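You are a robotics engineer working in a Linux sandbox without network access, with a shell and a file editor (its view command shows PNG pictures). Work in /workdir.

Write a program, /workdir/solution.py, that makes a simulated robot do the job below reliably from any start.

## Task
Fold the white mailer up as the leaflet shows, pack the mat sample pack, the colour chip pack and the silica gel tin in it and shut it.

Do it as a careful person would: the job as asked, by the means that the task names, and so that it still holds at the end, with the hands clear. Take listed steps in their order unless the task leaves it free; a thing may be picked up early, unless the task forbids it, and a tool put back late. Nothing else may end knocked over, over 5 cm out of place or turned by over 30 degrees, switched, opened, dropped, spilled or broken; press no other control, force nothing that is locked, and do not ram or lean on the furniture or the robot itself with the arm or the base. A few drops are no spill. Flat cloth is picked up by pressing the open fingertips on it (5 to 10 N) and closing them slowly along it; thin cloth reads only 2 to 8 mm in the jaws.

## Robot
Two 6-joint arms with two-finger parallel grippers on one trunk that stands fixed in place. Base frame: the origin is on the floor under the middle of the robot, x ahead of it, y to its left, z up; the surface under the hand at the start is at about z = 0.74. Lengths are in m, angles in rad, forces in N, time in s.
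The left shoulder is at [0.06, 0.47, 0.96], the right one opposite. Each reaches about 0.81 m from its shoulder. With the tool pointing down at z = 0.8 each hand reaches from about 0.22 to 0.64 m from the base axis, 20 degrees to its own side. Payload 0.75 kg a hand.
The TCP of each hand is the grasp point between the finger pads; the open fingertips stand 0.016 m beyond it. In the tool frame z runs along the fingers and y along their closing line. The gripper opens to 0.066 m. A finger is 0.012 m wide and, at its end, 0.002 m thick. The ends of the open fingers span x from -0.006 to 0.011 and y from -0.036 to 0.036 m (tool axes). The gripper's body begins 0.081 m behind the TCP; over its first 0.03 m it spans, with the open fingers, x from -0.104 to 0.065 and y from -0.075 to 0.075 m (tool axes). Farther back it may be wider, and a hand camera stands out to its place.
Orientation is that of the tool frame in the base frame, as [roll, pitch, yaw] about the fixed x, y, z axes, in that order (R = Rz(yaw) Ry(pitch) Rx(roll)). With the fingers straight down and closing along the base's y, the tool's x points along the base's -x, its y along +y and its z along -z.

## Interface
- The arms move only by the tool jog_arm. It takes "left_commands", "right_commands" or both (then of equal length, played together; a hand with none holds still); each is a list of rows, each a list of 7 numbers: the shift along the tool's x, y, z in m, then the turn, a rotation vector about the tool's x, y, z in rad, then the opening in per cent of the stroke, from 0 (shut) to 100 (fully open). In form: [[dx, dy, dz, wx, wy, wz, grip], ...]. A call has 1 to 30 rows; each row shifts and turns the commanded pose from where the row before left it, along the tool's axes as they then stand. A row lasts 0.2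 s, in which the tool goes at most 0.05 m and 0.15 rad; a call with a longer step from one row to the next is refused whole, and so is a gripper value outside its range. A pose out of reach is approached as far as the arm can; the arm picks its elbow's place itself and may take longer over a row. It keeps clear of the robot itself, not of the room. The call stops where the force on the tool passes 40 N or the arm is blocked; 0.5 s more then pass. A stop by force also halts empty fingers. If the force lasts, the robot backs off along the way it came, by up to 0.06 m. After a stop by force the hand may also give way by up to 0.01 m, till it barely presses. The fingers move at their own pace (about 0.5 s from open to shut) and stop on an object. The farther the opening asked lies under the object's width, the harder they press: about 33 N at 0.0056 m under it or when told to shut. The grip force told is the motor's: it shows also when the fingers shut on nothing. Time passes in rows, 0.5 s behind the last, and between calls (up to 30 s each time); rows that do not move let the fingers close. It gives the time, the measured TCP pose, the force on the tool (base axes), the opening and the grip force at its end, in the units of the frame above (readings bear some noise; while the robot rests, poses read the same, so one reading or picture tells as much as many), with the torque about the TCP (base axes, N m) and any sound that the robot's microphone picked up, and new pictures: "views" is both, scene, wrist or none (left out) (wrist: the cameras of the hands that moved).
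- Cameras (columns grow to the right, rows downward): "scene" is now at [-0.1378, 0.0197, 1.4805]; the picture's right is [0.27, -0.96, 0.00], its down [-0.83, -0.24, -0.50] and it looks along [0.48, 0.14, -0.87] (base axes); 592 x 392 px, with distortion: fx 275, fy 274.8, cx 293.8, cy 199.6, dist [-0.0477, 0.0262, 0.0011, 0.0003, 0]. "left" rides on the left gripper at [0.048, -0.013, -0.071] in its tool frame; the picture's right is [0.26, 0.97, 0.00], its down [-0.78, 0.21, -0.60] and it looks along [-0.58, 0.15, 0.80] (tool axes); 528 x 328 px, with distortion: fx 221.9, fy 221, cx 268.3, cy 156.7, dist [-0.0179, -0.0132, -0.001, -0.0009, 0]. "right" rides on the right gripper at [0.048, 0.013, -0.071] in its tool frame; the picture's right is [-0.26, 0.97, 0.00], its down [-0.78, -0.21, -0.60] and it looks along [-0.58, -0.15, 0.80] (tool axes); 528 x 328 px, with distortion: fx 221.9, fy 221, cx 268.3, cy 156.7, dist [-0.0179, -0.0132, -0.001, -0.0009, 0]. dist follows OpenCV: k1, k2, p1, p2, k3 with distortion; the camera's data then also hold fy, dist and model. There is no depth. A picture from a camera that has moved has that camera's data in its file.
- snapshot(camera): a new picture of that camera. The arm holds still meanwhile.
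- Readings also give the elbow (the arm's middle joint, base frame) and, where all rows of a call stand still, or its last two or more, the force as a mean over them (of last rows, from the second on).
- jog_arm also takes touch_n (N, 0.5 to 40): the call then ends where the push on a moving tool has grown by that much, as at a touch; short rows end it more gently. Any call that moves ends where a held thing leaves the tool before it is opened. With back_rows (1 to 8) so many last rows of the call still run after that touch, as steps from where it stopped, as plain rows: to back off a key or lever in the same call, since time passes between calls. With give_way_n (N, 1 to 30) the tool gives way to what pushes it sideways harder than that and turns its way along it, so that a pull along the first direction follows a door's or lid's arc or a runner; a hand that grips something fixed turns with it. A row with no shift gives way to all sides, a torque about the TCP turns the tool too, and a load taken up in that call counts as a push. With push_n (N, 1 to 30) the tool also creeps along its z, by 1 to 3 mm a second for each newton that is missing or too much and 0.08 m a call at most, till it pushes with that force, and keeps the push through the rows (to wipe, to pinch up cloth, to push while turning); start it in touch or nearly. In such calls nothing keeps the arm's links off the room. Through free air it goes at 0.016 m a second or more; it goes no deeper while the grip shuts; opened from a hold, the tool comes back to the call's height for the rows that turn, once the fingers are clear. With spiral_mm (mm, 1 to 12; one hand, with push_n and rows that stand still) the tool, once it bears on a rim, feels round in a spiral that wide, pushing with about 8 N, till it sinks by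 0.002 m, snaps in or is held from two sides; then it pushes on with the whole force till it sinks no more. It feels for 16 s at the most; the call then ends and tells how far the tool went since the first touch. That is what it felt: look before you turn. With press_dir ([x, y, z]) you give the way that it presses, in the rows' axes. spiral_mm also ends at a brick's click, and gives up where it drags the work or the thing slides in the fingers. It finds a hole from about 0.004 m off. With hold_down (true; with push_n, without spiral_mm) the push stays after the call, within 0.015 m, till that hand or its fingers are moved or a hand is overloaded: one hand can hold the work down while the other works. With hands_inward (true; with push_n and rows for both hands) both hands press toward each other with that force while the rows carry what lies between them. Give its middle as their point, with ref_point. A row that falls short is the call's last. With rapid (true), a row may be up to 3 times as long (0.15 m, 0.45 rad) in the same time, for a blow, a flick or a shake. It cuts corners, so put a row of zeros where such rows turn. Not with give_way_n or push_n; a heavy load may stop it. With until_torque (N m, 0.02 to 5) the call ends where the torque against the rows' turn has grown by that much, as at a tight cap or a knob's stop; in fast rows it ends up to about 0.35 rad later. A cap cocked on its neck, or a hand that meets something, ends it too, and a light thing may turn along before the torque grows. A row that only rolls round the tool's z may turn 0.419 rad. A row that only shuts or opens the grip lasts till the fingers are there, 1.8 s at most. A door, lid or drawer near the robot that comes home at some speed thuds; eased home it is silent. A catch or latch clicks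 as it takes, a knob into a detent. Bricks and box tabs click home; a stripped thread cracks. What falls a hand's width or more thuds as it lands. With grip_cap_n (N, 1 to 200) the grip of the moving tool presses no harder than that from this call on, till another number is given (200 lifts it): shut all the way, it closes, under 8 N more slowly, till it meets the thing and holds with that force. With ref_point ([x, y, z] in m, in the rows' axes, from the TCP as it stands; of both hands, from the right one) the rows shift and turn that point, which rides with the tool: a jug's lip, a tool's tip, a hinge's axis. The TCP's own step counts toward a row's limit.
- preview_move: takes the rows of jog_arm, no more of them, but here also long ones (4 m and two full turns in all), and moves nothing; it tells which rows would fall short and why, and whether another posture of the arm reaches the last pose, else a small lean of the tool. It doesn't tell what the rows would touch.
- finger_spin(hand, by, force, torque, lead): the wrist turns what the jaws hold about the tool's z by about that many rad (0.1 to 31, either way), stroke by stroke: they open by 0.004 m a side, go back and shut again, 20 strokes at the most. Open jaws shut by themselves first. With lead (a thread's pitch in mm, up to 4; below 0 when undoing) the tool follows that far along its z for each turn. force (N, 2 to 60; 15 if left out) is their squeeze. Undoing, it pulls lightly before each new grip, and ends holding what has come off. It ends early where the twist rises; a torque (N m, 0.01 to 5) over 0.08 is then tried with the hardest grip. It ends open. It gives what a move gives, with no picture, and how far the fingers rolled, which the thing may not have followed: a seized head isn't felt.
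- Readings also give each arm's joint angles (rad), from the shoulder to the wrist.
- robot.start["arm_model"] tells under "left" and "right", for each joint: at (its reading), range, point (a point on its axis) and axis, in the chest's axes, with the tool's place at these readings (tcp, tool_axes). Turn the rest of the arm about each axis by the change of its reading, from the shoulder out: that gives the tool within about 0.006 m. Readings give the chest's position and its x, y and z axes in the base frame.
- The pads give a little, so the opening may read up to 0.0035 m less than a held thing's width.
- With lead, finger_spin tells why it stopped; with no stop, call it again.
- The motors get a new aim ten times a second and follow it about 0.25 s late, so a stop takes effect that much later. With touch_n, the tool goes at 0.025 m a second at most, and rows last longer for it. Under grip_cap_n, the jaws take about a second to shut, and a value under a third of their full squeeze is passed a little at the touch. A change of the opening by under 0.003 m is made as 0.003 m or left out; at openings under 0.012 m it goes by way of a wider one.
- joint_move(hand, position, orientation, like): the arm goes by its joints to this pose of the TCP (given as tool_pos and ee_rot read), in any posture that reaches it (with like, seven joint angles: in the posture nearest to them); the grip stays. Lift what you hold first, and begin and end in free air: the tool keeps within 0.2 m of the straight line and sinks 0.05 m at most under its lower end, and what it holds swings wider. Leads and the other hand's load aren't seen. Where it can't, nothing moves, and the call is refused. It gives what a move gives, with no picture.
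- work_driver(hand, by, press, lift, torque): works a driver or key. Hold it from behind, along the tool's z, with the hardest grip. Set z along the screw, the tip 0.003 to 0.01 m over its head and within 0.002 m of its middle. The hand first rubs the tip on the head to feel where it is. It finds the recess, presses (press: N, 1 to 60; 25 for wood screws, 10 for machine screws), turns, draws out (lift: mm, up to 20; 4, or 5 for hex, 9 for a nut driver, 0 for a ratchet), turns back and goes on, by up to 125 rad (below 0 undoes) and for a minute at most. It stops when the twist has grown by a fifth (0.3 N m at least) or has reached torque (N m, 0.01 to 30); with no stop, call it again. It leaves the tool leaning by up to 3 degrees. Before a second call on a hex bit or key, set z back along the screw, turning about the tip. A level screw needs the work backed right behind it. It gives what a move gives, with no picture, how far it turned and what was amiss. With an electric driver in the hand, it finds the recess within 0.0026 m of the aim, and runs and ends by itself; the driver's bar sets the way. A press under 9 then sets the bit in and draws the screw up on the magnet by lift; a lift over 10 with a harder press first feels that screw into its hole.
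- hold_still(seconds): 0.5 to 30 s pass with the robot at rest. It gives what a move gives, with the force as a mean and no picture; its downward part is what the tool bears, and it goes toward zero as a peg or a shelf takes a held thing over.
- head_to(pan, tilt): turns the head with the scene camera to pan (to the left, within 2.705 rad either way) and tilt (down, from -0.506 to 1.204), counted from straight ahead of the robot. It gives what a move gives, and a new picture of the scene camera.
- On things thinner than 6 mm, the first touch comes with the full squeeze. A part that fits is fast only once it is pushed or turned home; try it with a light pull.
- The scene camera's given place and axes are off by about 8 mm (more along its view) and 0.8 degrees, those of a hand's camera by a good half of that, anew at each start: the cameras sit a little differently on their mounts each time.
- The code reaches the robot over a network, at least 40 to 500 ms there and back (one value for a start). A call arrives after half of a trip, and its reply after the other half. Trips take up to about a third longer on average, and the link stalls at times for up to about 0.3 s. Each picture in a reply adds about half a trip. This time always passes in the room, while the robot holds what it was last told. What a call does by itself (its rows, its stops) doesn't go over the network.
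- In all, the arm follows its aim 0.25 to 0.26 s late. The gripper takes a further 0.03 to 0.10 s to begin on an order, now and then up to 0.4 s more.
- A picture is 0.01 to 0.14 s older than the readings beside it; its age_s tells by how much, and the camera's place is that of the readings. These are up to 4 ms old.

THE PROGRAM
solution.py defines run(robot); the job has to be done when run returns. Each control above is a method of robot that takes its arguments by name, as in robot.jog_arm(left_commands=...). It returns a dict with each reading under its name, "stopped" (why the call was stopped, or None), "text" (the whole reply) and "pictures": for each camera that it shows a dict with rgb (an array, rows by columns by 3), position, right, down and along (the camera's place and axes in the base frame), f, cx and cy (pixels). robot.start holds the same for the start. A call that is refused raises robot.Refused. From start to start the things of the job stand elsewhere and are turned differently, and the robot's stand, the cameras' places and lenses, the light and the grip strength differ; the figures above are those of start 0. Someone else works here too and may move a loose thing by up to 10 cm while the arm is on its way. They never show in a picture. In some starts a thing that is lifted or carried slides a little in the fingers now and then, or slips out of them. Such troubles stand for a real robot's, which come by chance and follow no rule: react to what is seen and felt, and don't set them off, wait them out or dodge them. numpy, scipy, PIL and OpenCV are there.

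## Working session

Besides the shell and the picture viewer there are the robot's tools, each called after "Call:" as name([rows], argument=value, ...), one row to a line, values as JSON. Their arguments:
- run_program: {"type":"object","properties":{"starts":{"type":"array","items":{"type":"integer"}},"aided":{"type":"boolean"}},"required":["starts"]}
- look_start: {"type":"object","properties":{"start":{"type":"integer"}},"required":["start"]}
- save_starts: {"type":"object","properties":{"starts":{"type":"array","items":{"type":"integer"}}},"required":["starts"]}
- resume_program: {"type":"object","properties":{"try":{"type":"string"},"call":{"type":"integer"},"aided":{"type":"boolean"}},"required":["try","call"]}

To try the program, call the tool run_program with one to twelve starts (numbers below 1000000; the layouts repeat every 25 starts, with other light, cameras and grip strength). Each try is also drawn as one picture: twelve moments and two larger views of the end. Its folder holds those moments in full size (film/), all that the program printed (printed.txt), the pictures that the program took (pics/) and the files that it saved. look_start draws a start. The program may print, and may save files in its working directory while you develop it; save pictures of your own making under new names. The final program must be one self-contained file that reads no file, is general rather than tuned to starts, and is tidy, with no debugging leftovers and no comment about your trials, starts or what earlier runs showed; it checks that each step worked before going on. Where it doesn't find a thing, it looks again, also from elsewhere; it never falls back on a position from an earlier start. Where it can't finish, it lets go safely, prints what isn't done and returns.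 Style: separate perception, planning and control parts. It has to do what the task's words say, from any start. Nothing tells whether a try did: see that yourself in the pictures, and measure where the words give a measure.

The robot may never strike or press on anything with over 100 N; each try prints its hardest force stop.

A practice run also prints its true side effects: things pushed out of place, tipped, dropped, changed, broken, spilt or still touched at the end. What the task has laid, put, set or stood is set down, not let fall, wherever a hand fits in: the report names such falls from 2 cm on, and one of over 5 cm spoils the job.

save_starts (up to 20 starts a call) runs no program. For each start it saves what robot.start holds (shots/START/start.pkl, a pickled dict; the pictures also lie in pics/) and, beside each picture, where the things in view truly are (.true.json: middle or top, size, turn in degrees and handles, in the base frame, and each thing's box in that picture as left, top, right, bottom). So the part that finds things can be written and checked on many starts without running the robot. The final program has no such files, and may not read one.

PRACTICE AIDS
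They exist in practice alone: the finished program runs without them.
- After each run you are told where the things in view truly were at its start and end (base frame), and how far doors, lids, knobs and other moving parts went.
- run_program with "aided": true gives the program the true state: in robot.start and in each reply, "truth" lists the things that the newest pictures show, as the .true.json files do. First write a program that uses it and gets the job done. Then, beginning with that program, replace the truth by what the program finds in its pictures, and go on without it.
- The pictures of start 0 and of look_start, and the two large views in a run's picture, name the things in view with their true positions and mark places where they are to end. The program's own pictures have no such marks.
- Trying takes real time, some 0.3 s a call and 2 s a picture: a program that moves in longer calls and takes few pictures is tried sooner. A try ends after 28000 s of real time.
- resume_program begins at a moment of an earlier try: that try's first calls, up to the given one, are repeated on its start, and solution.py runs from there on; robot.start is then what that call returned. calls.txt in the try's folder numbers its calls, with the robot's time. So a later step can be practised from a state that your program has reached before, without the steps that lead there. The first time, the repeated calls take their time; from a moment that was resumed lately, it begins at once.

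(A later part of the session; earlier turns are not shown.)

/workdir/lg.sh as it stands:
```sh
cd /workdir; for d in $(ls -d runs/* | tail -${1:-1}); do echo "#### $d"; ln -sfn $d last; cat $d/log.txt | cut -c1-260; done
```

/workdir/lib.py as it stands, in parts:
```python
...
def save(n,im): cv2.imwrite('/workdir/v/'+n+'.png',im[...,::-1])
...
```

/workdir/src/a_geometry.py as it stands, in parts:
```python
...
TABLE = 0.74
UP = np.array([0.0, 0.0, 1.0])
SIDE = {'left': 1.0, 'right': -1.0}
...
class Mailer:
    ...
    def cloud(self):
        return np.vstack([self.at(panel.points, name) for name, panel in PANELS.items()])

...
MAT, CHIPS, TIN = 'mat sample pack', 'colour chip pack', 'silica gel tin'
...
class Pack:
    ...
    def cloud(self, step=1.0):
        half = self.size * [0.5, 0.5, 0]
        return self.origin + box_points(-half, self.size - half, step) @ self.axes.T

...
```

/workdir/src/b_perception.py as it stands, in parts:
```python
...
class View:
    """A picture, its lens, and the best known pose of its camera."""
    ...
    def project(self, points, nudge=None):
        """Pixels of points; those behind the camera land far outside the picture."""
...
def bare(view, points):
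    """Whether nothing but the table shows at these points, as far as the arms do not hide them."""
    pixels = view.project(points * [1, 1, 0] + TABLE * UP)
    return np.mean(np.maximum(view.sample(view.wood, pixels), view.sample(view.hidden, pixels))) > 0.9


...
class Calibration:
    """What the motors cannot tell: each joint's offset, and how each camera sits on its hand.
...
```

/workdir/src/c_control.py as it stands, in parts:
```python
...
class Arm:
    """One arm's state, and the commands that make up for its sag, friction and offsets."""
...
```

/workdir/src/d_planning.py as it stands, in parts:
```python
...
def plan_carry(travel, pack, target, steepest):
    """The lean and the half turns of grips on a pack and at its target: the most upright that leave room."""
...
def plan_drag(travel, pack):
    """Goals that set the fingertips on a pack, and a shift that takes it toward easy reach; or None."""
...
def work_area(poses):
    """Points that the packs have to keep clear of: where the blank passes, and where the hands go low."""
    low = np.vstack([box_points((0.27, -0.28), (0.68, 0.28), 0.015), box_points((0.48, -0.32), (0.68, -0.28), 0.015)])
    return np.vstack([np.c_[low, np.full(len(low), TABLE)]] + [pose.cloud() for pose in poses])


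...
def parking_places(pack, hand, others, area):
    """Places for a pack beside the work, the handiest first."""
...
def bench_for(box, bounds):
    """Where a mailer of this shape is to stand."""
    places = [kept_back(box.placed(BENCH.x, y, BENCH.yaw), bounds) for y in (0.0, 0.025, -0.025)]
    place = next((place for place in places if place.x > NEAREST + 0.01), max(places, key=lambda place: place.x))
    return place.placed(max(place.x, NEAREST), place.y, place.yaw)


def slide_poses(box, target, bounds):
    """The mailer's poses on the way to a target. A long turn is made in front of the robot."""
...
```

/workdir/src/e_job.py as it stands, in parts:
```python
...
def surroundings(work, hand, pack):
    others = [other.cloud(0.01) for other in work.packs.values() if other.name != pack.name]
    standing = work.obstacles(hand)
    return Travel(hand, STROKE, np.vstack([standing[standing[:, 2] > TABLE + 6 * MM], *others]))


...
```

```bash
cd /workdir && cat src/b_perception.py
```

```text
# ======================================================================================
# Perception
# ======================================================================================

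class View:
    """A picture, its lens, and the best known pose of its camera."""

    def __init__(self, picture, place=None, axes=None, doubt=(8 * MM, 0.014)):
        self.picture, self.doubt = picture, doubt
        self.place, self.axes = given_pose(picture) if place is None else (place, axes)
        self.rgb = np.asarray(picture['rgb'])[..., :3]
        colours = gaussian_filter(self.rgb.astype(np.float32), (0.7, 0.7, 0))
        low, high = np.percentile(colours[..., 2], [93, 98])
        white = np.median(colours[(colours[..., 2] >= low) & (colours[..., 2] <= high)], 0)
        if white[2] < 110 or np.ptp(white) > 0.2 * white[2]:
            white = np.full(3, 190.0)
        self.white, self.colours = white[2], (colours / white).astype(np.float32)
        red, green, blue = np.moveaxis(self.colours, 2, 0)
        self.pale = blue - 0.5 * np.maximum(red - blue, 0)
        self.card = ((blue > 0.76 * red) & (red > 0.76 * blue) & (blue > 0.36)).astype(np.float32)
        self.wood = ((blue < 0.72 * red) & (green > blue) & (red > 0.17)).astype(np.float32)
        dark = (blue < 1.4 * red + 0.04) & (self.colours.max(2) < np.where(blue > 0.72 * red, 0.36, 0.17))
        self.hidden = cv2.dilate(cv2.morphologyEx(dark.astype(np.float32), cv2.MORPH_OPEN, np.ones((6, 6))),
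                                 np.ones((9, 9)))

    def pose(self, nudge=None):
        if nudge is None:
            return self.place, self.axes
        return self.place + nudge[:3], turn(nudge[3:]) @ self.axes

    def nudged(self, nudge):
        view = copy.copy(self)
        view.place, view.axes = self.pose(nudge)
        return view

    def project(self, points, nudge=None):
        """Pixels of points; those behind the camera land far outside the picture."""
        place, axes = self.pose(nudge)
        seen = (np.asarray(points) - place) @ axes
        depth = np.maximum(seen[..., 2], 1e-4)
        x, y = seen[..., 0] / depth, seen[..., 1] / depth
        lens = self.picture
        k1, k2, p1, p2 = lens.get('dist', (0, 0, 0, 0))[:4]
        r2 = np.minimum(x * x + y * y, 2.5)
        gain = 1 + k1 * r2 + k2 * r2 * r2
        return np.stack([lens['f'] * (x * gain + 2 * p1 * x * y + p2 * (r2 + 2 * x * x)) + lens['cx'],
                         lens.get('fy', lens['f']) * (y * gain + p1 * (r2 + 2 * y * y) + 2 * p2 * x * y)
                         + lens['cy']], -1)

    def inside(self, pixels, margin=3):
        size = np.array(self.rgb.shape[1::-1])
        return np.all((pixels >= margin) & (pixels <= size - 1 - margin), -1)

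    @staticmethod
    def sample(image, pixels):
        return map_coordinates(image, [pixels[..., 1], pixels[..., 0]], order=1)


def given_pose(picture):
    left, _, right = np.linalg.svd(np.column_stack([picture['right'], picture['down'], picture['along']]))
    return np.array(picture['position'], float), left @ right


# ---------------------------------------------------------------- finding things roughly

def table_grid(step, height, near=None, reach=0.0):
    """Points of a level grid over the table, or round a place on it; rows run along x, columns along y."""
    low, high = ((-0.1, -0.7), (0.95, 0.7)) if near is None else (near[:2] - reach, near[:2] + reach)
    x, y = np.meshgrid(*[np.arange(a, b, step) for a, b in zip(low, high)], indexing='ij')
    return np.stack([x, y, np.full(x.shape, height)], -1)


def best_match(grid, allowed, inside, outside, shapes, rim):
    """Slide shapes over a grid, and find where one best covers the first evidence and is ringed by the second.

    Each shape is a set of convex polygons. Gives the score, the grid's point and the shape's number.
    """
    step, best = grid[1, 0, 0] - grid[0, 0, 0], (-np.inf, None, 0)
    half = int((max(np.abs(polygon[:, :2]).max() for polygons in shapes for polygon in polygons) + rim) / step) + 2
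    size = [fft.next_fast_len(max(count, half + 1) + half, True) for count in inside.shape]
    spectra = fft.rfft2(np.array([inside, outside], np.float32), size)
    for number, polygons in enumerate(shapes):
        shape = np.zeros((2 * half + 1,) * 2, np.uint8)
        for polygon in polygons:
            cv2.fillConvexPoly(shape, np.round((half - polygon[:, 1::-1] / step) * 8).astype(np.int32), 1, shift=3)
        ring = cv2.dilate(shape, np.ones((2 * round(rim / step) + 1,) * 2, np.uint8)) - shape
        masks = np.array([shape / shape.sum(), ring / ring.sum()], np.float32)
        score = fft.irfft2(np.sum(spectra * fft.rfft2(masks, size), 0), size)[half:, half:]
        score = score[:grid.shape[0], :grid.shape[1]] * allowed
        spot = np.unravel_index(score.argmax(), score.shape)
        best = max(best, (score[spot], grid[spot], number), key=lambda option: option[0])
    return best


def find_mailer(view, mailer, reach=None, swing=12):
    """The rough pose of a mailer of known shape, by its silhouette, and how much is in evidence (0 to 1).

    With reach it is sought only that far from its last place, and turned by no more than swing degrees.
    """
    grid = table_grid(5 * MM, TABLE + CARD * MM)
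    pixels = view.project(grid)
    evidence = (view.sample(view.card, pixels) - view.sample(view.wood, pixels)) / 2
    allowed = True if reach is None else np.linalg.norm(grid - mailer.origin, axis=-1) < reach
    yaws = mailer.yaw + np.radians(np.arange(0, 360, 3) if reach is None else np.arange(-swing, swing + 1, 3))

    def cast(points):
        rays = points - view.place
        return view.place + rays * (grid[0, 0, 2] - view.place[2]) / rays[:, 2:] - mailer.origin

    turned = [mailer.placed(mailer.x, mailer.y, yaw) for yaw in yaws]
    score, spot, number = best_match(grid, allowed, evidence, -evidence,
                                     [[cast(shape.face(name)) for name in PANELS] for shape in turned], 20 * MM)
    return (mailer if spot is None else mailer.placed(*spot[:2], wrap(yaws[number]))), score


def silhouette(view, mailer, packs=(), margin=0):
    """One where the mailer or the packs cover the picture, else zero."""
    mask = np.zeros(view.rgb.shape[:2], np.float32)
    for corners in [mailer.face(name) for name in PANELS] + [pack.cloud() for pack in packs]:
        cv2.fillConvexPoly(mask, cv2.convexHull(np.clip(view.project(corners), -3e3, 3e3).round().astype(np.int32)), 1)
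    return cv2.dilate(mask, np.ones((2 * margin + 1,) * 2))


def far_bounds(view, mailer, packs):
    """The line, as rows of x and y, beyond which the table is not free: the leaflet stands there."""
    grid = table_grid(4 * MM, TABLE, np.array([0.97, 0.0]), 0.42)[:130, ::3]
    pale = (1 - view.wood) * (view.pale > 0.3) * (1 - silhouette(view, mailer, packs, 3))
    taken = view.sample(pale, view.project(grid)) > 0.5
    sums = np.cumsum(taken, 0)
    begins = taken[:-40] & (sums[4:-36] - sums[:-40] > 2) & (sums[40:] - sums[:-40] > 24)
    begins[-1] = True
    return np.c_[median_filter(grid[begins.argmax(0), 0, 0], 5), grid[0, :, 1]]


def bare(view, points):
    """Whether nothing but the table shows at these points, as far as the arms do not hide them."""
    pixels = view.project(points * [1, 1, 0] + TABLE * UP)
    return np.mean(np.maximum(view.sample(view.wood, pixels), view.sample(view.hidden, pixels))) > 0.9


def pack_colour(view, name):
    """How strongly each pixel has a pack's colour: pink, navy or white. From one on it is taken to have it."""
    red, green, blue = np.moveaxis(view.colours, 2, 0)
    if name == MAT:
        return np.minimum(red - green, 2 * (blue - green) + 0.1 * red) / (0.03 + 0.06 * red)
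    if name == CHIPS:
        return (blue - red) / (0.025 + 0.1 * blue)
    return 5 * view.pale - 1


def find_pack(view, name, mailer, near=None):
    """The rough pose of a pack on the table, by its colour and size, or None; near is where it was seen last."""
    pack = Pack(name, 0, 0, 0)
    grid = table_grid(4 * MM, TABLE + pack.size[2], np.array([0.45, 0]) if near is None else near.origin,
                      0.6 if near is None else 0.17)
    grid = grid[(grid[:, 0, 0] > 0.1) & (grid[:, 0, 0] < 0.85)]
    pixels = view.project(grid)
    pink, navy, white = (pack_colour(view, other) > 1 for other in (MAT, CHIPS, TIN))
    known = np.maximum(view.hidden, silhouette(view, mailer) * view.card)
    foreign = (1 - view.wood) * (1 - known)
    own = {MAT: np.maximum(0.7 * white, pink), CHIPS: np.maximum(0.8 * (view.pale < 0.6), navy),
           TIN: white * view.card - pink}
    inside, outside = (view.sample(evidence.astype(np.float32), pixels)
                       for evidence in (foreign * own[name] - 0.3 * view.wood, -1.5 * foreign - 0.25 * known))
    yaws = np.radians(np.arange(0, 180, 6))
    shapes = [[pack.placed(0, 0, yaw).cloud()[[0, 2, 6, 4]]] for yaw in yaws]
    score, spot, number = best_match(grid, view.inside(pixels), inside, outside, shapes, 16 * MM)
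    pack = pack.placed(*spot[:2], yaws[number])
    return pack if score > (0.6 if name == TIN else 0.3) and coloured(view, pack) > 0.2 else None


def coloured(view, pack):
    """The share of a pack's top that shows its colour."""
    top = pack.cloud(4 * MM) * [1, 1, 0] + UP * (pack.floor + pack.size[2])
    return np.mean(view.sample(pack_colour(view, pack.name), view.project(top)) > 1)


# ------------------------------------------------------------ fitting the mailer to its edges

def rim_points(name, step=4.0):
    """Points along a panel's outline with their outward normals, but for the notch and tabs."""
    outline, points, normals = PANELS[name].outline, [], []
    for a, b in zip(outline, np.roll(outline, -1, 0)):
        count = int(np.linalg.norm(b - a) / step)
        points += [a + (b - a) * (i + 0.5) / count for i in range(count)]
        normals += [unit([b[1] - a[1], a[0] - b[0]])] * count
    points, normals = np.array(points), np.array(normals)
    x, y = np.abs(points).T
    keep = ~((points[:, 1] < -110) & (x < 13)) & ~((x > 224) & (np.abs(y - 27.5) < 12))
    return points[keep], np.c_[normals, np.zeros(len(normals))][keep]


RIMS = {name: rim_points(name) for name in PANELS}


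class Wire:
    """Points along all cut edges, creases and slots of the blank, halfway through the card."""

    def __init__(self):
        names, rows = list(PANELS), []
        for index, (name, panel) in enumerate(PANELS.items()):
            for point, normal in zip(*RIMS[name]):
                beside = [other for other in PANELS if other != name
                          and PANELS[other].depth(point + 0.8 * normal[:2]) > 0]
                if not any(PANELS[other].parent == name for other in beside):
                    crease = panel.parent in beside
                    rows.append([*point, *normal[:2], index, names.index(panel.parent) if crease else index, 0])
        rows += [[91 * s, y * t, s, 0, 0, 0, 1] for s in (1, -1) for t in (1, -1) for y in np.arange(20, 36, 3)]
        rows = np.array(rows)
        self.points = np.c_[rows[:, :2], np.full(len(rows), CARD / 2)] * MM
        self.outward = np.c_[rows[:, 2:4], np.zeros(len(rows))]
        self.panel, self.partner, self.slot = rows[:, 4].astype(int), rows[:, 5].astype(int), rows[:, 6] > 0
        self.cut = self.panel == self.partner
        self.walls = np.array([np.resize(np.c_[panel.inward, np.sum(panel.outline * panel.inward, 1) * MM], (10, 3))
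                               for panel in PANELS.values()], np.float32)

    def placed(self, frames, chosen=slice(None)):
        origins, axes = (part[self.panel[chosen]] for part in frames)
        return origins + np.einsum('nij,nj->ni', axes, self.points[chosen])

    def hits(self, frames, place, points):
        """For each panel, how far along the rays from place (1 at the points) it is met; inf if it is not."""
        origins, axes = frames
        start = np.einsum('pi,pij->pj', place - origins, axes)[:, None].astype(np.float32)
        rays = ((points - place) @ axes).astype(np.float32)
        along = (CARD / 2 * MM - start[..., 2]) / np.where(rays[..., 2] == 0, 1e-9, rays[..., 2])
        spots = start[..., :2] + along[..., None] * rays[..., :2]
        depths = self.walls[..., :2] @ spots.transpose(0, 2, 1) - self.walls[..., 2:]
        return np.where((along > 0) & (depths.min(1) > -0.3 * MM), along, np.inf)


WIRE = Wire()


class Outline:
    """The edges of the mailer that a view should show: steps from card to table, and dark lines on card."""

    def __init__(self, view, mailer, nudge=None):
        frames, (place, camera) = mailer.frames(), view.pose(nudge)
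        points, axes = WIRE.placed(frames), frames[1][WIRE.panel]
        outward, across = np.einsum('nij,nj->ni', axes, WIRE.outward), axes[:, :, 2]
        pixels = view.project(points, nudge)
        tangents = view.project(points + np.cross(across, outward) * MM, nudge) - pixels
        normals = unit(tangents)[:, ::-1] * [1, -1]
        scale = view.picture['f'] / np.maximum((points - place) @ camera[:, 2], 0.01)
        thickness = np.where(WIRE.slot[:, None], outward * 5, across * CARD) * MM
        half = np.abs(np.sum((view.project(points + thickness / 2, nudge) - pixels) * normals, 1))
        half = np.where(WIRE.cut, half, scale * CARD / 2 * MM)
        dark = WIRE.slot | (WIRE.cut & (np.sum((place - points) * outward, 1) > 0))
        sidestep = normals @ camera[:, :2].T * ((half + 2.5) / scale)[:, None]
        hits = WIRE.hits(frames, place, np.vstack([points, points - sidestep, points + sidestep]))
        hits = hits.reshape(len(PANELS), 3, -1)
        _, behind, ahead = np.isfinite(hits).any(0)
        for own in (WIRE.panel, WIRE.partner):
            hits[own, :, np.arange(len(points))] = np.inf
        covered = (1 - hits.min(0)) * view.picture['f'] / scale > np.array([[4], [25], [25]]) * MM
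        seen = view.inside(pixels, 6) & ~covered.any(0) & (np.linalg.norm(tangents, axis=1) > 0.25 * scale * MM)
        line = behind & ahead & dark & (half > 0.45)
        self.chosen = np.flatnonzero(seen & (line | (behind != ahead)) & (view.sample(view.hidden, pixels) < 0.5))
        self.line, self.normals = line[self.chosen], (normals * np.where(behind, 1, -1)[:, None])[self.chosen]
        self.shifts = np.where(line, 0, np.where(dark, -half, half))[self.chosen]
        self.pixels = pixels[self.chosen] + self.shifts[:, None] * self.normals
        rays = points[self.chosen] - place
        ground = place + rays * ((TABLE - place[2]) / np.minimum(rays[:, 2], -1e-6))[:, None]
        self.sure = self.line | ((np.abs(ground[:, 0] - 0.45) < 0.24) & (np.abs(ground[:, 1]) < 0.5))


def seek_edges(view, outline, width):
    """Along each normal of an outline: the offset at which its edge shows, and whether it does."""
    steps = np.arange(-width - 3, width + 3.01, 0.5)
    line = outline.pixels[:, None] + steps[:, None] * outline.normals[:, None]
    beside = outline.normals[:, None, ::-1] * [1, -1]
    pale = (view.sample(view.pale, line + beside) + view.sample(view.pale, line - beside)) / 2
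    card, wood = view.sample(view.card, line) > 0.5, view.sample(view.wood, line) > 0.5
    falls = (pale[:, 5:-7] - pale[:, 7:-5]) / 0.045 * (card[:, :-12] & wood[:, 12:])
    banks = np.minimum(pale[:, :-12], pale[:, 12:])
    dips = (banks - pale[:, 6:-6]) / (0.04 + 0.1 * np.maximum(banks, 0)) * (card[:, :-12] & card[:, 12:])
    response, offsets = np.where(outline.line[:, None], dips, falls), steps[6:-6]
    best = np.argmax(response * (1 - 0.4 * (offsets / width) ** 2), 1)
    rows, index = np.arange(len(best)), np.clip(best, 1, len(offsets) - 2)
    before, peak, after = (response[rows, index + k] for k in (-1, 0, 1))
    found = (peak > 1) & (best == index) & (peak >= np.maximum(before, after))
    return offsets[index] + 0.25 * (before - after) / np.minimum(before - 2 * peak + after, -1e-6), found


def tally(views, mailer, width=2.5):
    """For each panel, how many of its edge points show, and how many should and do not."""
    shown, missing = np.zeros((2, len(PANELS)))
    for view in views:
        outline = Outline(view, mailer)
        offsets, found = seek_edges(view, outline, width)
        np.add.at(shown, WIRE.panel[outline.chosen], found * (1 - 0.6 * (offsets / width) ** 2))
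        np.add.at(missing, WIRE.panel[outline.chosen], ~found & outline.sure)
    return shown, missing


def support(views, mailer, width=2.5):
    """How well a shape agrees with the views."""
    shown, missing = tally(views, mailer, width)
    return shown.sum() - 0.6 * missing.sum()


def solve(residuals, values, sigmas, scale, rounds=3):
    """Robust least squares about zero priors. Gives the values and their information."""
    for _ in range(rounds):
        errors = residuals(values)
        slopes = np.column_stack([(residuals(values + probe) - errors) / 0.02
                                  for probe in np.diag(sigmas * 0.02)])
        weights = 1 / (1 + (errors / scale) ** 2) / max(scale, 0.8) ** 2
        information = slopes.T @ (slopes * weights[:, None]) + np.eye(len(values))
        values = values - sigmas * np.linalg.solve(information, slopes.T @ (weights * errors) + values / sigmas)
    return values, information / np.outer(sigmas, sigmas)


class Fit:
    """The mailer fitted to the edges in some views, whose cameras may each be a little off."""

    def __init__(self, views, mailer, loose=(), doubt=(5 * MM, 0.05), widths=(8, 5, 3, 2.5), fold_doubt=12.0):
        def model(values):
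            folds = {name: mailer.folds[name] + change for name, change in zip(loose, values[3:])}
            return mailer.folded(folds).placed(*(values[:3] + [mailer.x, mailer.y, mailer.yaw]))

        def nudges(values):
            return values[3 + len(loose):].reshape(-1, 6)

        def residuals(values):
            frames = model(values).frames()
            return np.concatenate([
                np.sum((view.project(WIRE.placed(frames, chosen), nudge) - targets) * normals, 1)
                for view, nudge, (chosen, targets, normals) in zip(views, nudges(values), matches)])

        sigmas = np.concatenate([[doubt[0], doubt[0], doubt[1]], [fold_doubt] * len(loose),
                                 *[np.repeat(view.doubt, 3) for view in views]])
        values = np.zeros(len(sigmas))
        for width in widths:
            matches, self.expected = [], 0
            for view, nudge in zip(views, nudges(values)):
                outline = Outline(view, model(values), nudge)
                offsets, found = seek_edges(view, outline, width)
                targets = outline.pixels + (offsets - outline.shifts)[:, None] * outline.normals
                matches.append((outline.chosen[found], targets[found], outline.normals[found]))
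                self.expected += np.sum(outline.sure | found)
            values, self.information = solve(residuals, values, sigmas, width / 4, 2)
        self.mailer, self.nudges = model(values), nudges(values)
        self.views = [view.nudged(nudge) for view, nudge in zip(views, self.nudges)]
        self.agreeing = int(np.sum(np.abs(residuals(values)) < 1.2))
        self.share = self.agreeing / max(self.expected, 100)


FOLD_RANGES = {'lid': (-70, 92), 'front': (0, 100), 'back': (0, 100), 'outer': (0, 95)}


def scanned(views, mailer, name):
    """The mailer with one crease at the fold that agrees best with the views."""
    low, high = FOLD_RANGES.get(name.rstrip('+-'), (0, 115))
    expected, step = mailer.folds[name], 3.0 if name in ('back', 'lid') else 5.0
    folds = np.r_[np.arange(expected, low - step, -step), np.arange(expected + step, high + step, step)]
    merits = [support(views, mailer.folded({name: fold}), 3.5) - 5 * min(abs(fold - expected) / 15, 1) for fold in folds]
    return mailer.folded({name: folds[np.argmax(merits)]})


def track(views, shapes, fixed):
    """The fit of the mailer that is known to be near one of these shapes. The fixed creases are not doubted."""
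    worked = [name for name in shapes[0].folds if np.ptp([shape.folds[name] for shape in shapes]) > 6]
    fit = max((Fit(views, shape, worked, (12 * MM, 0.08), (18, 10, 6, 4), 4.0) for shape in shapes),
              key=lambda option: support(option.views, option.mailer, 3.5))
    for _ in range(2):
        mailer, (shown, missing) = fit.mailer, tally(fit.views, fit.mailer)
        doubted = [name for name, good, bad in zip(PANELS, shown, missing) if name not in ('base', *fixed)
                   and (name in worked or bad > 5 + good)]
        for name in doubted:
            mailer = scanned(fit.views, mailer, name)
        loose = [name for name, fold in mailer.folds.items() if name not in fixed and (abs(fold) > 3 or name in worked)]
        unchanged = all(abs(mailer.folds[name] - fit.mailer.folds[name]) < 8 for name in doubted)
        fit, worked = Fit(views, mailer, loose, widths=(6, 4, 3, 2.5), fold_doubt=5.0), []
        if unchanged:
            break
    return fit


# ------------------------------------------------------- fitting packs and fingers to their edges

def seek_hull(view, corners, image, width, least, nudge=None, wanted=lambda i, j: True):
    """Where an image falls off most steeply near the outline of a convex body.

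    Gives for each find the body's point as a mix of its corners, the pixel and the normal; and the number sought.
    """
    pixels, steps = view.project(corners, nudge), np.arange(-width, width + 0.1, 0.25)
    hull = cv2.convexHull(pixels.astype(np.float32), returnPoints=False)[:, 0]
    mixes, normals = [np.zeros((0, len(corners)))], [np.zeros((0, 2))]
    for i, j in zip(hull, np.roll(hull, -1)):
        length = np.linalg.norm(pixels[j] - pixels[i])
        if wanted(i, j) and length < 2000:
            parts = np.arange(3, length - 2.5, 2.5)[:, None] / length
            mixes.append((1 - parts) * np.eye(len(corners))[i] + parts * np.eye(len(corners))[j])
            normal = unit(pixels[j] - pixels[i])[::-1] * [1, -1]
            normals.append(np.tile(normal * np.sign(normal @ (pixels[i] - pixels.mean(0))), (len(parts), 1)))
    mixes, normals = np.vstack(mixes), np.vstack(normals)
    line = view.project(mixes @ corners, nudge)[:, None] + steps[:, None] * normals[:, None]
    profile, shown = view.sample(image, line), view.inside(line, 0).all(1)
    falls = profile[:, :-4] - profile[:, 4:]
    found = shown & (falls.max(1) > least)
    return mixes[found], line[np.arange(len(line)), falls.argmax(1) + 2][found], normals[found], len(mixes)


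def fit_pack(view, pack):
    """A pack fitted to its outline, or None if that does not show. Of the tin only the label is seen."""
    def model(values):
        return pack.placed(*(values + [pack.x, pack.y, pack.yaw]))

    def corners(values):
        return model(values).cloud()[1::2] if pack.name == TIN else model(values).cloud()

    def residuals(values):
        return np.sum((view.project(mixes @ corners(values)) - targets) * normals, 1)

    image, values = np.clip(pack_colour(view, pack.name), -1.0, 3.0), np.zeros(3)
    pixel = view.picture['f'] * MM / np.linalg.norm(pack.origin - view.place)
    for width in np.maximum(np.array([8, 5, 3]) * pixel, 2.5):
        mixes, targets, normals, sought = seek_hull(view, corners(values), image, width, 0.25)
        clear = view.sample(view.hidden, targets + 3 * normals) < 0.5
        mixes, targets, normals = mixes[clear], targets[clear], normals[clear]
        if len(mixes) < 6:
            return None
        values = solve(residuals, values, np.array([6 * MM, 6 * MM, 0.12]), width / 4)[0]
    return model(values) if np.sum(np.abs(residuals(values)) < max(1.2, 1.5 * pixel)) > 0.4 * sought else None


def fit_fingers(view, opening):
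    """The nudge of a hand's camera that lays the open fingers on their outline.

    The view's pose is given in the tool frame. Gives the nudge and its information.
    """
    dark = -gaussian_filter(np.minimum(view.rgb.max(2), 0.55 * view.white).astype(np.float32), 0.8)
    nudge, sigmas = np.zeros(6), np.repeat([3.5 * MM, 0.006], 3)
    for width in (16, 10, 6, 3, 3):
        finds = []
        for corners in (finger_corners(opening, side) for side in (1, -1)):
            mixes, *edges, _ = seek_hull(view, corners, dark, width, 14, nudge, lambda i, j: min(i, j) < 4)
            finds.append((mixes @ corners, *edges))
        points, targets, normals = map(np.vstack, zip(*finds))
        if len(points) < 30:
            return np.zeros(6), np.diag(sigmas ** -2.0)
        nudge, information = solve(lambda n: np.sum((view.project(points, n) - targets) * normals, 1),
                                   nudge, sigmas, width / 3)
    return nudge, information


# ----------------------------------------------------------------------- calibrating a hand

class Calibration:
    """What the motors cannot tell: each joint's offset, and how each camera sits on its hand.

    It is learnt from series of pictures, during each of which the flat blank lies still.
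    """

    OFFSET_DOUBT = np.array([12, 16, 14, 30, 25, 25]) * 1e-3

    def __init__(self):
        self.offsets = {hand: np.zeros(6) for hand in SIDE}
        self.mounts = {hand: np.zeros(6) for hand in SIDE}
        self.finger_fits = {hand: [] for hand in SIDE}
        self.blanks, self.series = [], []

    @staticmethod
    def camera(hand, q, seat, offsets, mount):
        tcp, axes = forward(hand, q + offsets)
        return tcp + axes @ (seat[0] + mount[:3]), axes @ turn(mount[3:]) @ seat[1]

    def view(self, hand, picture, q, seat, doubt=(1.2 * MM, 0.007)):
        return View(picture, *self.camera(hand, q, seat, self.offsets[hand], self.mounts[hand]), doubt)

    def begin_series(self, blank):
        self.blanks.append(blank)
        self.series.append([])

    def drop_series(self):
        del self.blanks[-1], self.series[-1]
        self.adjust()

    def add(self, hand, picture, q, seat, opening):
        """Take in a picture of the flat blank. Tells whether it was of use."""
        view = self.view(hand, picture, q, seat, (15 * MM, 0.06))
        seen = find_mailer(view, self.blanks[-1], 0.13)[0]
        fit = Fit([view], seen, doubt=(1e-6, 1e-6), widths=(18, 12, 8, 5, 3, 3))
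        if fit.agreeing < 70 or fit.share < 0.5:
            return False
        self.finger_fits[hand].append(fit_fingers(View(picture, *seat), opening))
        place, axes = view.pose(fit.nudges[0])
        spread = np.linalg.inv(fit.information[3:, 3:]) + np.diag(np.repeat([0.8 * MM, 0.003], 3) ** 2)
        weight = np.linalg.cholesky(np.linalg.inv(spread)).T
        self.series[-1].append((hand, q, seat, seen.axes.T @ (place - seen.origin), seen.axes.T @ axes,
                                weight @ np.kron(np.eye(2), seen.axes)))
        self.adjust()
        return True

    def adjust(self):
        """Find the offsets, mounts and poses of the blank that best explain all pictures."""
        def unpack(values):
            return (dict(zip(SIDE, values[:24].reshape(2, 2, 6))),
                    [blank.placed(*(change + [blank.x, blank.y, blank.yaw]))
                     for blank, change in zip(self.blanks, values[24:].reshape(-1, 3))])

        def residuals(values):
            arms, blanks = unpack(values)
            errors = [values[24:] / 0.04]
            for hand, (offsets, mount) in arms.items():
                errors += [offsets / self.OFFSET_DOUBT, priors[hand][1] @ (mount - priors[hand][0])]
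            for blank, sightings in zip(blanks, self.series):
                for hand, q, seat, seen_place, seen_axes, weight in sightings:
                    place, axes = self.camera(hand, q, seat, *arms[hand])
                    errors.append(weight @ np.r_[blank.axes.T @ (place - blank.origin) - seen_place,
                                                 turn_of(blank.axes.T @ axes @ seen_axes.T)])
            return np.concatenate(errors)

        priors = {}
        for hand, fits in self.finger_fits.items():
            fits = fits or [(np.zeros(6), np.diag(np.repeat([3.5 * MM, 0.006], 3) ** -2.0))]
            priors[hand] = (np.median([nudge for nudge, _ in fits], 0),
                            np.linalg.cholesky(np.mean([information for _, information in fits], 0)).T)
        start = np.concatenate([np.r_[self.offsets[hand], self.mounts[hand]] for hand in SIDE]
                               + [np.zeros(3 * len(self.blanks))])
        arms, self.blanks = unpack(least_squares(residuals, start, loss='soft_l1', f_scale=2.0, x_scale=0.01,
                                                 max_nfev=8).x)
        for hand, (offsets, mount) in arms.items():
            self.offsets[hand], self.mounts[hand] = offsets, mount
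```

```bash
cd /workdir && sh lg.sh 3; cat lib.py | head -40; python - <<'E'
import pickle,numpy as np
L=pickle.load(open('layouts.pkl','rb'))
print(type(L))
for k in (range(25)):
    v=L[k]
    print(k,{n[:4]:np.round(np.array(p,float),0).astype(int).tolist() if not isinstance(p,dict) else p for n,p in v.items()} if isinstance(v,dict) else v)
E
```

```text
#### runs/072_start12
0 calibrate arms 27s: foot [642. 646. 646.] ['m', 's'] [6] [364,-24,-20,t0]  | d(5,3,1) 
   TROUBLE 37 the colour chip pack is not to be seen seek_pack:1721 l e[0 -1 0] F[2 0 1] o65.9 r e[0 0 0] F[1 2 1] o65.9 [364,-24,-20,t0] 
18 find colour chip pack 20s: true[227 161 748 173   0]
   TROUBLE 66 the colour chip pack is not to be seen seek_pack:1721 l e[0 0 0] F[3 -1 1] o65.9 r e[1 1 0] F[3 1 1] o65.9 [364,-24,-20,t0] 
45 find colour chip pack 20s: true[227 161 748 173   0]
   TROUBLE 95 the colour chip pack is not to be seen seek_pack:1721 l e[0 -1 0] F[2 1 1] o65.9 r e[0 0 1] F[2 1 2] o65.9 [364,-24,-20,t0] 
74 find colour chip pack 20s: true[227 161 748 173   0]
stop before find the colour chip pack 103
calls 103 time 87 cpu 25
#### runs/072_start2
0 calibrate arms 28s: foot [670.  646.  627.3] ['m', 'c', 's'] [6] [324,-120,-132,t0]  | d(-1,4,0) 
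20 set colour chip pack aside 9s: true[340 368 748  -4   0] d(-6,-7,3)
37 set silica gel tin aside 9s: true[493 365 748  -3   0] d(-5,-4,2)
51 slide mailer (0) 40s:  [374,-37,-95,t0]  | d(-3,5,2)  523/1164 507/1166 429/1165
93 slide mailer (0) 33s:  [373,-35,-90,t0]  | d(-4,4,2)  495/1176 475/1178 472/1179
135 calibrate arms at bench 34s: foot [670.  666.  627.3] ['m', 'c', 's'] [6, 10] [373,-35,-90,t0]  | d(-1,7,-1) 
161 slide mailer (0) 16s:  [377,-36,-90,t0]  | d(-1,7,-1)  937/1148
stop before slide the mailer (0) 181
calls 181 time 170 cpu 55
#### runs/072_start3
0 calibrate arms 27s: foot [702.  714.  728.7] ['m', 'c', 's'] [6] [395,149,96,t0]  | d(5,12,0) 
20 set colour chip pack aside 5s: true[ 250  413  748 -142    0]
   TROUBLE 49 the colour chip pack is not to be seen seek_pack:1721 l e[-1 0 0] F[-2 -1 2] o65.8 r e[0 -1 1] F[1 -2 1] o66.1 [395,149,96,t0] 
28 find colour chip pack 16s: true[ 250  413  748 -142    0]
   TROUBLE 73 the colour chip pack is not to be seen seek_pack:1721 l e[-1 0 0] F[0 -2 1] o65.8 r e[0 -1 1] F[1 -3 1] o66.1 [395,149,96,t0] 
53 find colour chip pack 15s: true[ 250  413  748 -142    0]
   TROUBLE 97 the colour chip pack is not to be seen seek_pack:1721 l e[-1 0 0] F[-1 -2 1] o65.8 r e[0 -1 1] F[0 -3 1] o66.1 [395,149,96,t0] 
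77 find colour chip pack 15s: true[ 250  413  748 -142    0]
stop before find the colour chip pack 101
calls 101 time 78 cpu 24
import pickle,time,json,glob,sys
for _f in sorted(glob.glob('/workdir/src/[a-e]_*.py')): exec(compile(open(_f).read(),_f,'exec'))
np.set_printoptions(precision=1,suppress=True,linewidth=200)
def save(n,im): cv2.imwrite('/workdir/v/'+n+'.png',im[...,::-1])
def seat_of(r,h):
    P=np.array(r[h+'_tool_pos']);S=Rotation.from_euler('xyz',r[h+'_ee_rot']).as_matrix();c,R=given_pose(r['pictures'][h])
    return inverse(h,P,S),(S.T@(c-P),S.T@R)
def draw(view,m,nudge=None,sc=2):
    im=cv2.resize(view.rgb,None,fx=sc,fy=sc,interpolation=cv2.INTER_CUBIC); o=Outline(view,m,nudge); off,fo=seek_edges(view,o,2.5)
    for u,f,l,su in zip((o.pixels+.5)*sc-.5,fo&(np.abs(off)<1.2),o.line,o.sure): cv2.circle(im,(int(round(u[0])),int(round(u[1]))),1,((0,255,255) if l else (0,255,0)) if f else ((255,0,255) if l else (255,0,0)) if su else (0,0,255),-1)
    return im
TN={'front wall':'front','back wall':'back','lid':'lid','tuck flap':'tuck'}
for _w,_m in (('left','-'),('right','+')):
    for _a,_b in (('outer wall','outer'),('wall top','top'),('inner wall','inner'),('front ear','front ear'),('back ear','back ear'),('lid wing','wing')): TN[f'{_w} {_a}']=_b+_m
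def true_folds(T): return {TN[t['name'][13:]]:t['now'] for t in T or [] if t['name'][13:] in TN and 'now' in t}
def true_pose(T): return next(((*t['centre'][:2],np.radians(t['yaw'])) for t in T or [] if t['name']=='white mailer'),None)
exec(open('/workdir/hand.py').read())
def load_view(f):
    d=pickle.load(open(f,'rb')); v=View(d['picture'],d['place'],d['axes'],d['doubt']); b=d['box']; return v,Mailer(*b),d
<class 'dict'>
0 ((0.358, 0.015, np.float64(-2.076941809873252)), {'mat sample pack': (0.509, -0.293, np.float64(-0.05235987755982989)), 'colour chip pack': (0.315, 0.342, np.float64(0.8726646259971648)), 'silica gel tin': (0.536, 0.235, np.float64(-2.0420352248333655))})
1 ((0.471, 0.023, np.float64(1.2042771838760873)), {'mat sample pack': (0.342, -0.341, np.float64(-2.775073510670984)), 'colour chip pack': (0.38, 0.337, np.float64(1.5533430342749532)), 'silica gel tin': (0.606, 0.306, np.float64(-2.670353755551324))})
2 ((0.324, -0.12, np.float64(-2.303834612632515)), {'mat sample pack': (0.402, -0.416, np.float64(0.7853981633974483)), 'colour chip pack': (0.425, 0.288, np.float64(-0.9424777960769379)), 'silica gel tin': (0.511, 0.147, np.float64(-0.6806784082777885))})
3 ((0.395, 0.149, np.float64(1.6755160819145565)), {'mat sample pack': (0.427, -0.337, np.float64(2.7576202181510405)), 'colour chip pack': (0.317, 0.409, np.float64(-2.321287905152458)), 'silica gel tin': (0.507, 0.401, np.float64(2.356194490192345))})
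4 ((0.317, 0.014, np.float64(-1.413716694115407)), {'mat sample pack': (0.493, -0.233, np.float64(-1.8500490071139892)), 'colour chip pack': (0.463, 0.312, np.float64(0.20943951023931956)), 'silica gel tin': (0.326, 0.387, np.float64(0.20943951023931956))})
5 ((0.268, 0.029, np.float64(-1.7278759594743862)), {'mat sample pack': (0.519, -0.276, np.float64(2.6354471705114375)), 'colour chip pack': (0.528, 0.235, np.float64(0.6108652381980153)), 'silica gel tin': (0.358, 0.313, np.float64(-2.4958208303518914))})
6 ((0.356, -0.043, np.float64(-2.478367537831948)), {'mat sample pack': (0.337, -0.43, np.float64(-0.33161255787892263)), 'colour chip pack': (0.303, 0.26, np.float64(-2.670353755551324)), 'silica gel tin': (0.55, 0.212, np.float64(-2.1642082724729685))})
7 ((0.354, 0.041, np.float64(-1.6057029118347832)), {'mat sample pack': (0.621, -0.254, np.float64(2.059488517353309)), 'colour chip pack': (0.417, 0.331, np.float64(-1.6929693744344996)), 'silica gel tin': (0.554, 0.305, np.float64(-0.9773843811168246))})
8 ((0.353, 0.098, np.float64(-1.5184364492350666)), {'mat sample pack': (0.463, -0.273, np.float64(1.2042771838760873)), 'colour chip pack': (0.42, 0.376, np.float64(-3.1066860685499065)), 'silica gel tin': (0.547, 0.313, np.float64(-1.3264502315156905))})
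9 ((0.319, -0.071, np.float64(-1.7278759594743862)), {'mat sample pack': (0.496, -0.332, np.float64(1.5533430342749532)), 'colour chip pack': (0.458, 0.301, np.float64(1.5184364492350666)), 'silica gel tin': (0.563, 0.183, np.float64(2.2165681500327987))})
10 ((0.311, -0.034, np.float64(-1.6406094968746698)), {'mat sample pack': (0.466, -0.268, np.float64(-3.001966313430247)), 'colour chip pack': (0.396, 0.365, np.float64(2.530727415391778)), 'silica gel tin': (0.528, 0.152, np.float64(-1.8151424220741028))})
11 ((0.343, 0.028, np.float64(-2.426007660272118)), {'mat sample pack': (0.356, -0.311, np.float64(1.3439035240356338)), 'colour chip pack': (0.338, 0.248, np.float64(3.001966313430247)), 'silica gel tin': (0.543, 0.305, np.float64(-3.0543261909900767))})
12 ((0.364, -0.024, np.float64(-0.3490658503988659)), {'mat sample pack': (0.386, -0.34, np.float64(-0.13962634015954636)), 'colour chip pack': (0.227, 0.161, np.float64(3.01941960595019)), 'silica gel tin': (0.252, 0.241, np.float64(-2.705260340591211))})
13 ((0.304, 0.121, np.float64(-0.9773843811168246)), {'mat sample pack': (0.415, -0.188, np.float64(0.767944870877505)), 'colour chip pack': (0.279, 0.522, np.float64(2.478367537831948)), 'silica gel tin': (0.474, 0.408, np.float64(-2.6354471705114375))})
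14 ((0.374, 0.02, np.float64(-1.7627825445142729)), {'mat sample pack': (0.541, -0.278, np.float64(-1.7802358370342162)), 'colour chip pack': (0.347, 0.344, np.float64(1.53588974175501)), 'silica gel tin': (0.512, 0.252, np.float64(2.443460952792061))})
15 ((0.388, 0.041, np.float64(-1.1519173063162575)), {'mat sample pack': (0.534, -0.23, np.float64(-2.3911010752322315)), 'colour chip pack': (0.456, 0.432, np.float64(0.4537856055185257)), 'silica gel tin': (0.631, 0.436, np.float64(2.251474735072685))})
16 ((0.43, -0.067, np.float64(2.0943951023931953)), {'mat sample pack': (0.508, -0.347, np.float64(0.8028514559173916)), 'colour chip pack': (0.353, 0.383, np.float64(-0.7155849933176751)), 'silica gel tin': (0.471, 0.176, np.float64(-0.5585053606381855))})
17 ((0.343, 0.16, np.float64(-1.2915436464758039)), {'mat sample pack': (0.351, -0.203, np.float64(-0.4188790204786391)), 'colour chip pack': (0.501, 0.464, np.float64(-1.8151424220741028)), 'silica gel tin': (0.612, 0.362, np.float64(-0.17453292519943295))})
18 ((0.352, 0.003, np.float64(-1.6406094968746698)), {'mat sample pack': (0.623, -0.295, np.float64(0.05235987755982989)), 'colour chip pack': (0.281, 0.351, np.float64(2.1467549799530254)), 'silica gel tin': (0.416, 0.298, np.float64(0.2617993877991494))})
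19 ((0.326, 0.087, np.float64(-1.3962634015954636)), {'mat sample pack': (0.456, -0.218, np.float64(1.1344640137963142)), 'colour chip pack': (0.255, 0.383, np.float64(-2.827433388230814)), 'silica gel tin': (0.454, 0.344, np.float64(2.8797932657906435))})
20 ((0.287, -0.006, np.float64(-1.4311699866353502)), {'mat sample pack': (0.475, -0.277, np.float64(0.9424777960769379)), 'colour chip pack': (0.326, 0.32, np.float64(2.600540585471551)), 'silica gel tin': (0.436, 0.221, np.float64(0.4537856055185257))})
21 ((0.351, 0.118, np.float64(-1.9547687622336491)), {'mat sample pack': (0.533, -0.353, np.float64(-1.7802358370342162)), 'colour chip pack': (0.541, 0.266, np.float64(-1.4835298641951802)), 'silica gel tin': (0.442, 0.432, np.float64(1.361356816555577))})
22 ((0.365, -0.135, np.float64(-1.4660765716752369)), {'mat sample pack': (0.478, -0.423, np.float64(-3.12413936106985)), 'colour chip pack': (0.449, 0.233, np.float64(-0.9075712110370514)), 'silica gel tin': (0.603, 0.112, np.float64(-1.9547687622336491))})
23 ((0.273, -0.023, np.float64(-1.6057029118347832)), {'mat sample pack': (0.539, -0.395, np.float64(1.5009831567151235)), 'colour chip pack': (0.265, 0.313, np.float64(1.7627825445142729)), 'silica gel tin': (0.515, 0.195, np.float64(-1.4486232791552935))})
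24 ((0.331, 0.057, np.float64(-1.6057029118347832)), {'mat sample pack': (0.515, -0.262, np.float64(1.2740903539558606)), 'colour chip pack': (0.494, 0.244, np.float64(0.4537856055185257)), 'silica gel tin': (0.415, 0.365, np.float64(2.6179938779914944))})
```

```bash
cd /workdir && cat >> lib.py <<'E'
def unflat(o):
    if isinstance(o,Counter): return o
    if isinstance(o,dict): return {k:unflat(v) for k,v in o.items()}
    if type(o) is tuple and len(o)==5 and isinstance(o[0],str) and o[0]=='VIEW': return View(*o[1:])
    if type(o) is tuple and len(o)==3 and isinstance(o[0],str) and o[0]=='OBJ':
        x=object.__new__(globals()[o[1]]); x.__dict__.update(unflat(o[2])); return x
    if type(o) in (list,tuple): return type(o)(unflat(v) for v in o)
    return o
def load(f): return unflat(pickle.load(open(f,'rb')))
def load_work(run,n):
    s=load(f'/workdir/runs/{run}/mark{n}.pkl'); W=object.__new__(Workplace); W.__dict__.update(s['work']); c=Calibration(); c.__dict__.update(s['cal']); W.cal=c
    W.arms={h:Arm(h,c) for h in SIDE}
    for h,a in W.arms.items(): a.__dict__.update(s['arms'][h])
    W.F,W.P=s['F'],s['P']
    return W
E
cat > t1.py <<'E'
from lib import *
W=load_work('072_start3',20)
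print({k:(p.origin*1000,np.degrees(p.yaw)) for k,p in W.packs.items()})
area = work_area(slide_poses(W.box, bench_for(W.box, W.bounds), W.bounds))
pack=W.packs[CHIPS]; others=[o for o in W.packs.values() if o is not pack]
pl=parking_places(pack,'left',others,area); print([(p.origin[:2]*1000,bare(W.overview,p.cloud(.01))) for p in pl])
around=surroundings(W,'left',pack)
print([plan_carry(around,pack,p,40) for p in pl[:4]])
print(plan_drag(around,pack)[1])
im=cv2.resize(W.overview.rgb,None,fx=1.5,fy=1.5)
for u in W.overview.project(area[area[:,1]>.2]*[1,1,0]+UP*TABLE)*1.5: cv2.circle(im,(int(u[0]),int(u[1])),1,(255,0,0),-1)
W=load_work('072_start12',18)
save('a',np.vstack([im,cv2.resize(W.overview.rgb,None,fx=1.5,fy=1.5)]))
E
python t1.py
```

```text
{'mat sample pack': (array([ 430., -320.,  740.]), np.float64(156.0)), 'colour chip pack': (array([318., 416., 740.]), np.float64(48.00000000000001)), 'silica gel tin': (array([506., 412., 740.]), np.float64(138.0))}
[(array([340., 440.]), np.False_), (array([370., 440.]), np.False_), (array([310., 440.]), np.False_), (array([400., 440.]), np.False_)]
[(0, 1, 0), (0, 1, 0), (0, 1, 0), (0, 1, 0)]
[ 0.1 -0.   0. ]
```

View /workdir/v/a.png

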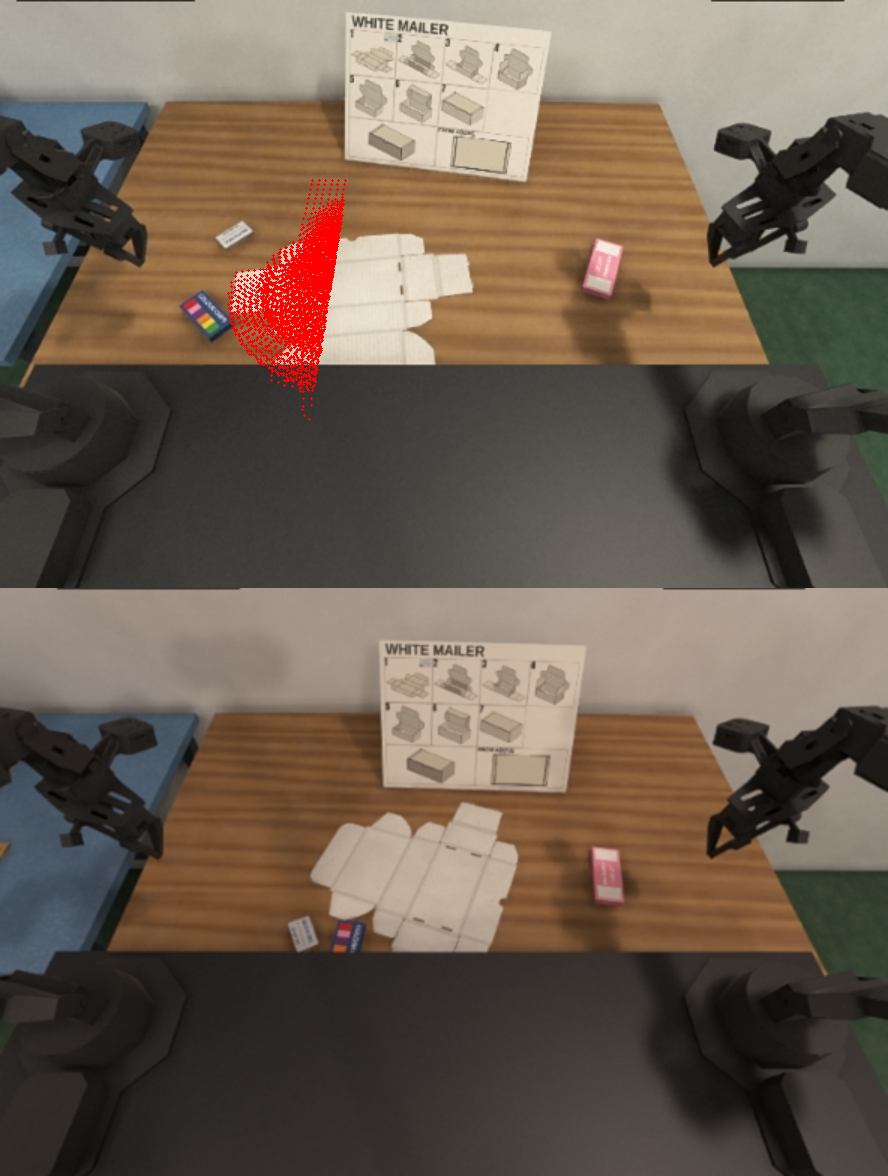

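```bash
cd /workdir && ls runs/072_start3 runs/072_start3/film; sed -n 19,32p runs/072_start3/calls.txt | cut -c1-200; cat runs/072_start3/printed.txt | head -20; grep -il "moved\|someone" runs/*/*.txt | head -20
```

```text
runs/072_start3:
calls.txt
film
film.png
log.txt
mark0.pkl
mark101.pkl
mark20.pkl
mark28.pkl
mark53.pkl
mark77.pkl
pics
printed.txt
solution.py
survey101.pkl
survey53.pkl
survey77.pkl

runs/072_start3/film:
00_0s.png
01_13s.png
02_27s.png
03_46s.png
04_57s.png
05_69s.png
06_80s.png
07_87s.png
08_98s.png
09_115s.png
10_129s.png
11_140s.png
19 37.5 s joint_move
20 38.6 s head_to
21 43.2 s joint_move
22 46.2 s jog_arm
23 47.0 s jog_arm
24 47.8 s jog_arm
25 48.8 s jog_arm
26 49.8 s jog_arm
27 52.1 s jog_arm
28 54.3 s jog_arm
29 56.1 s joint_move
30 57.2 s head_to
31 59.1 s joint_move
32 60.5 s jog_arm
Could not find the colour chip pack: the colour chip pack is not to be seen.
Could not find the colour chip pack: the colour chip pack is not to be seen.
Could not find the colour chip pack: the colour chip pack is not to be seen.
runs/011_start7/log.txt
runs/047_start7/log.txt
runs/051_start7/log.txt
runs/052_start7/log.txt
```

```bash
cd /workdir && python - <<'E'
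import cv2,numpy as np
ims=[cv2.imread(f'runs/072_start3/film/{n}.png') for n in ('02_27s','03_46s','04_57s')]
print(ims[0].shape)
cv2.imwrite('v/a.png',np.hstack([cv2.resize(i,(480,int(480*i.shape[0]/i.shape[1]))) for i in ims]))
E
```

```text
(400, 640, 3)
```

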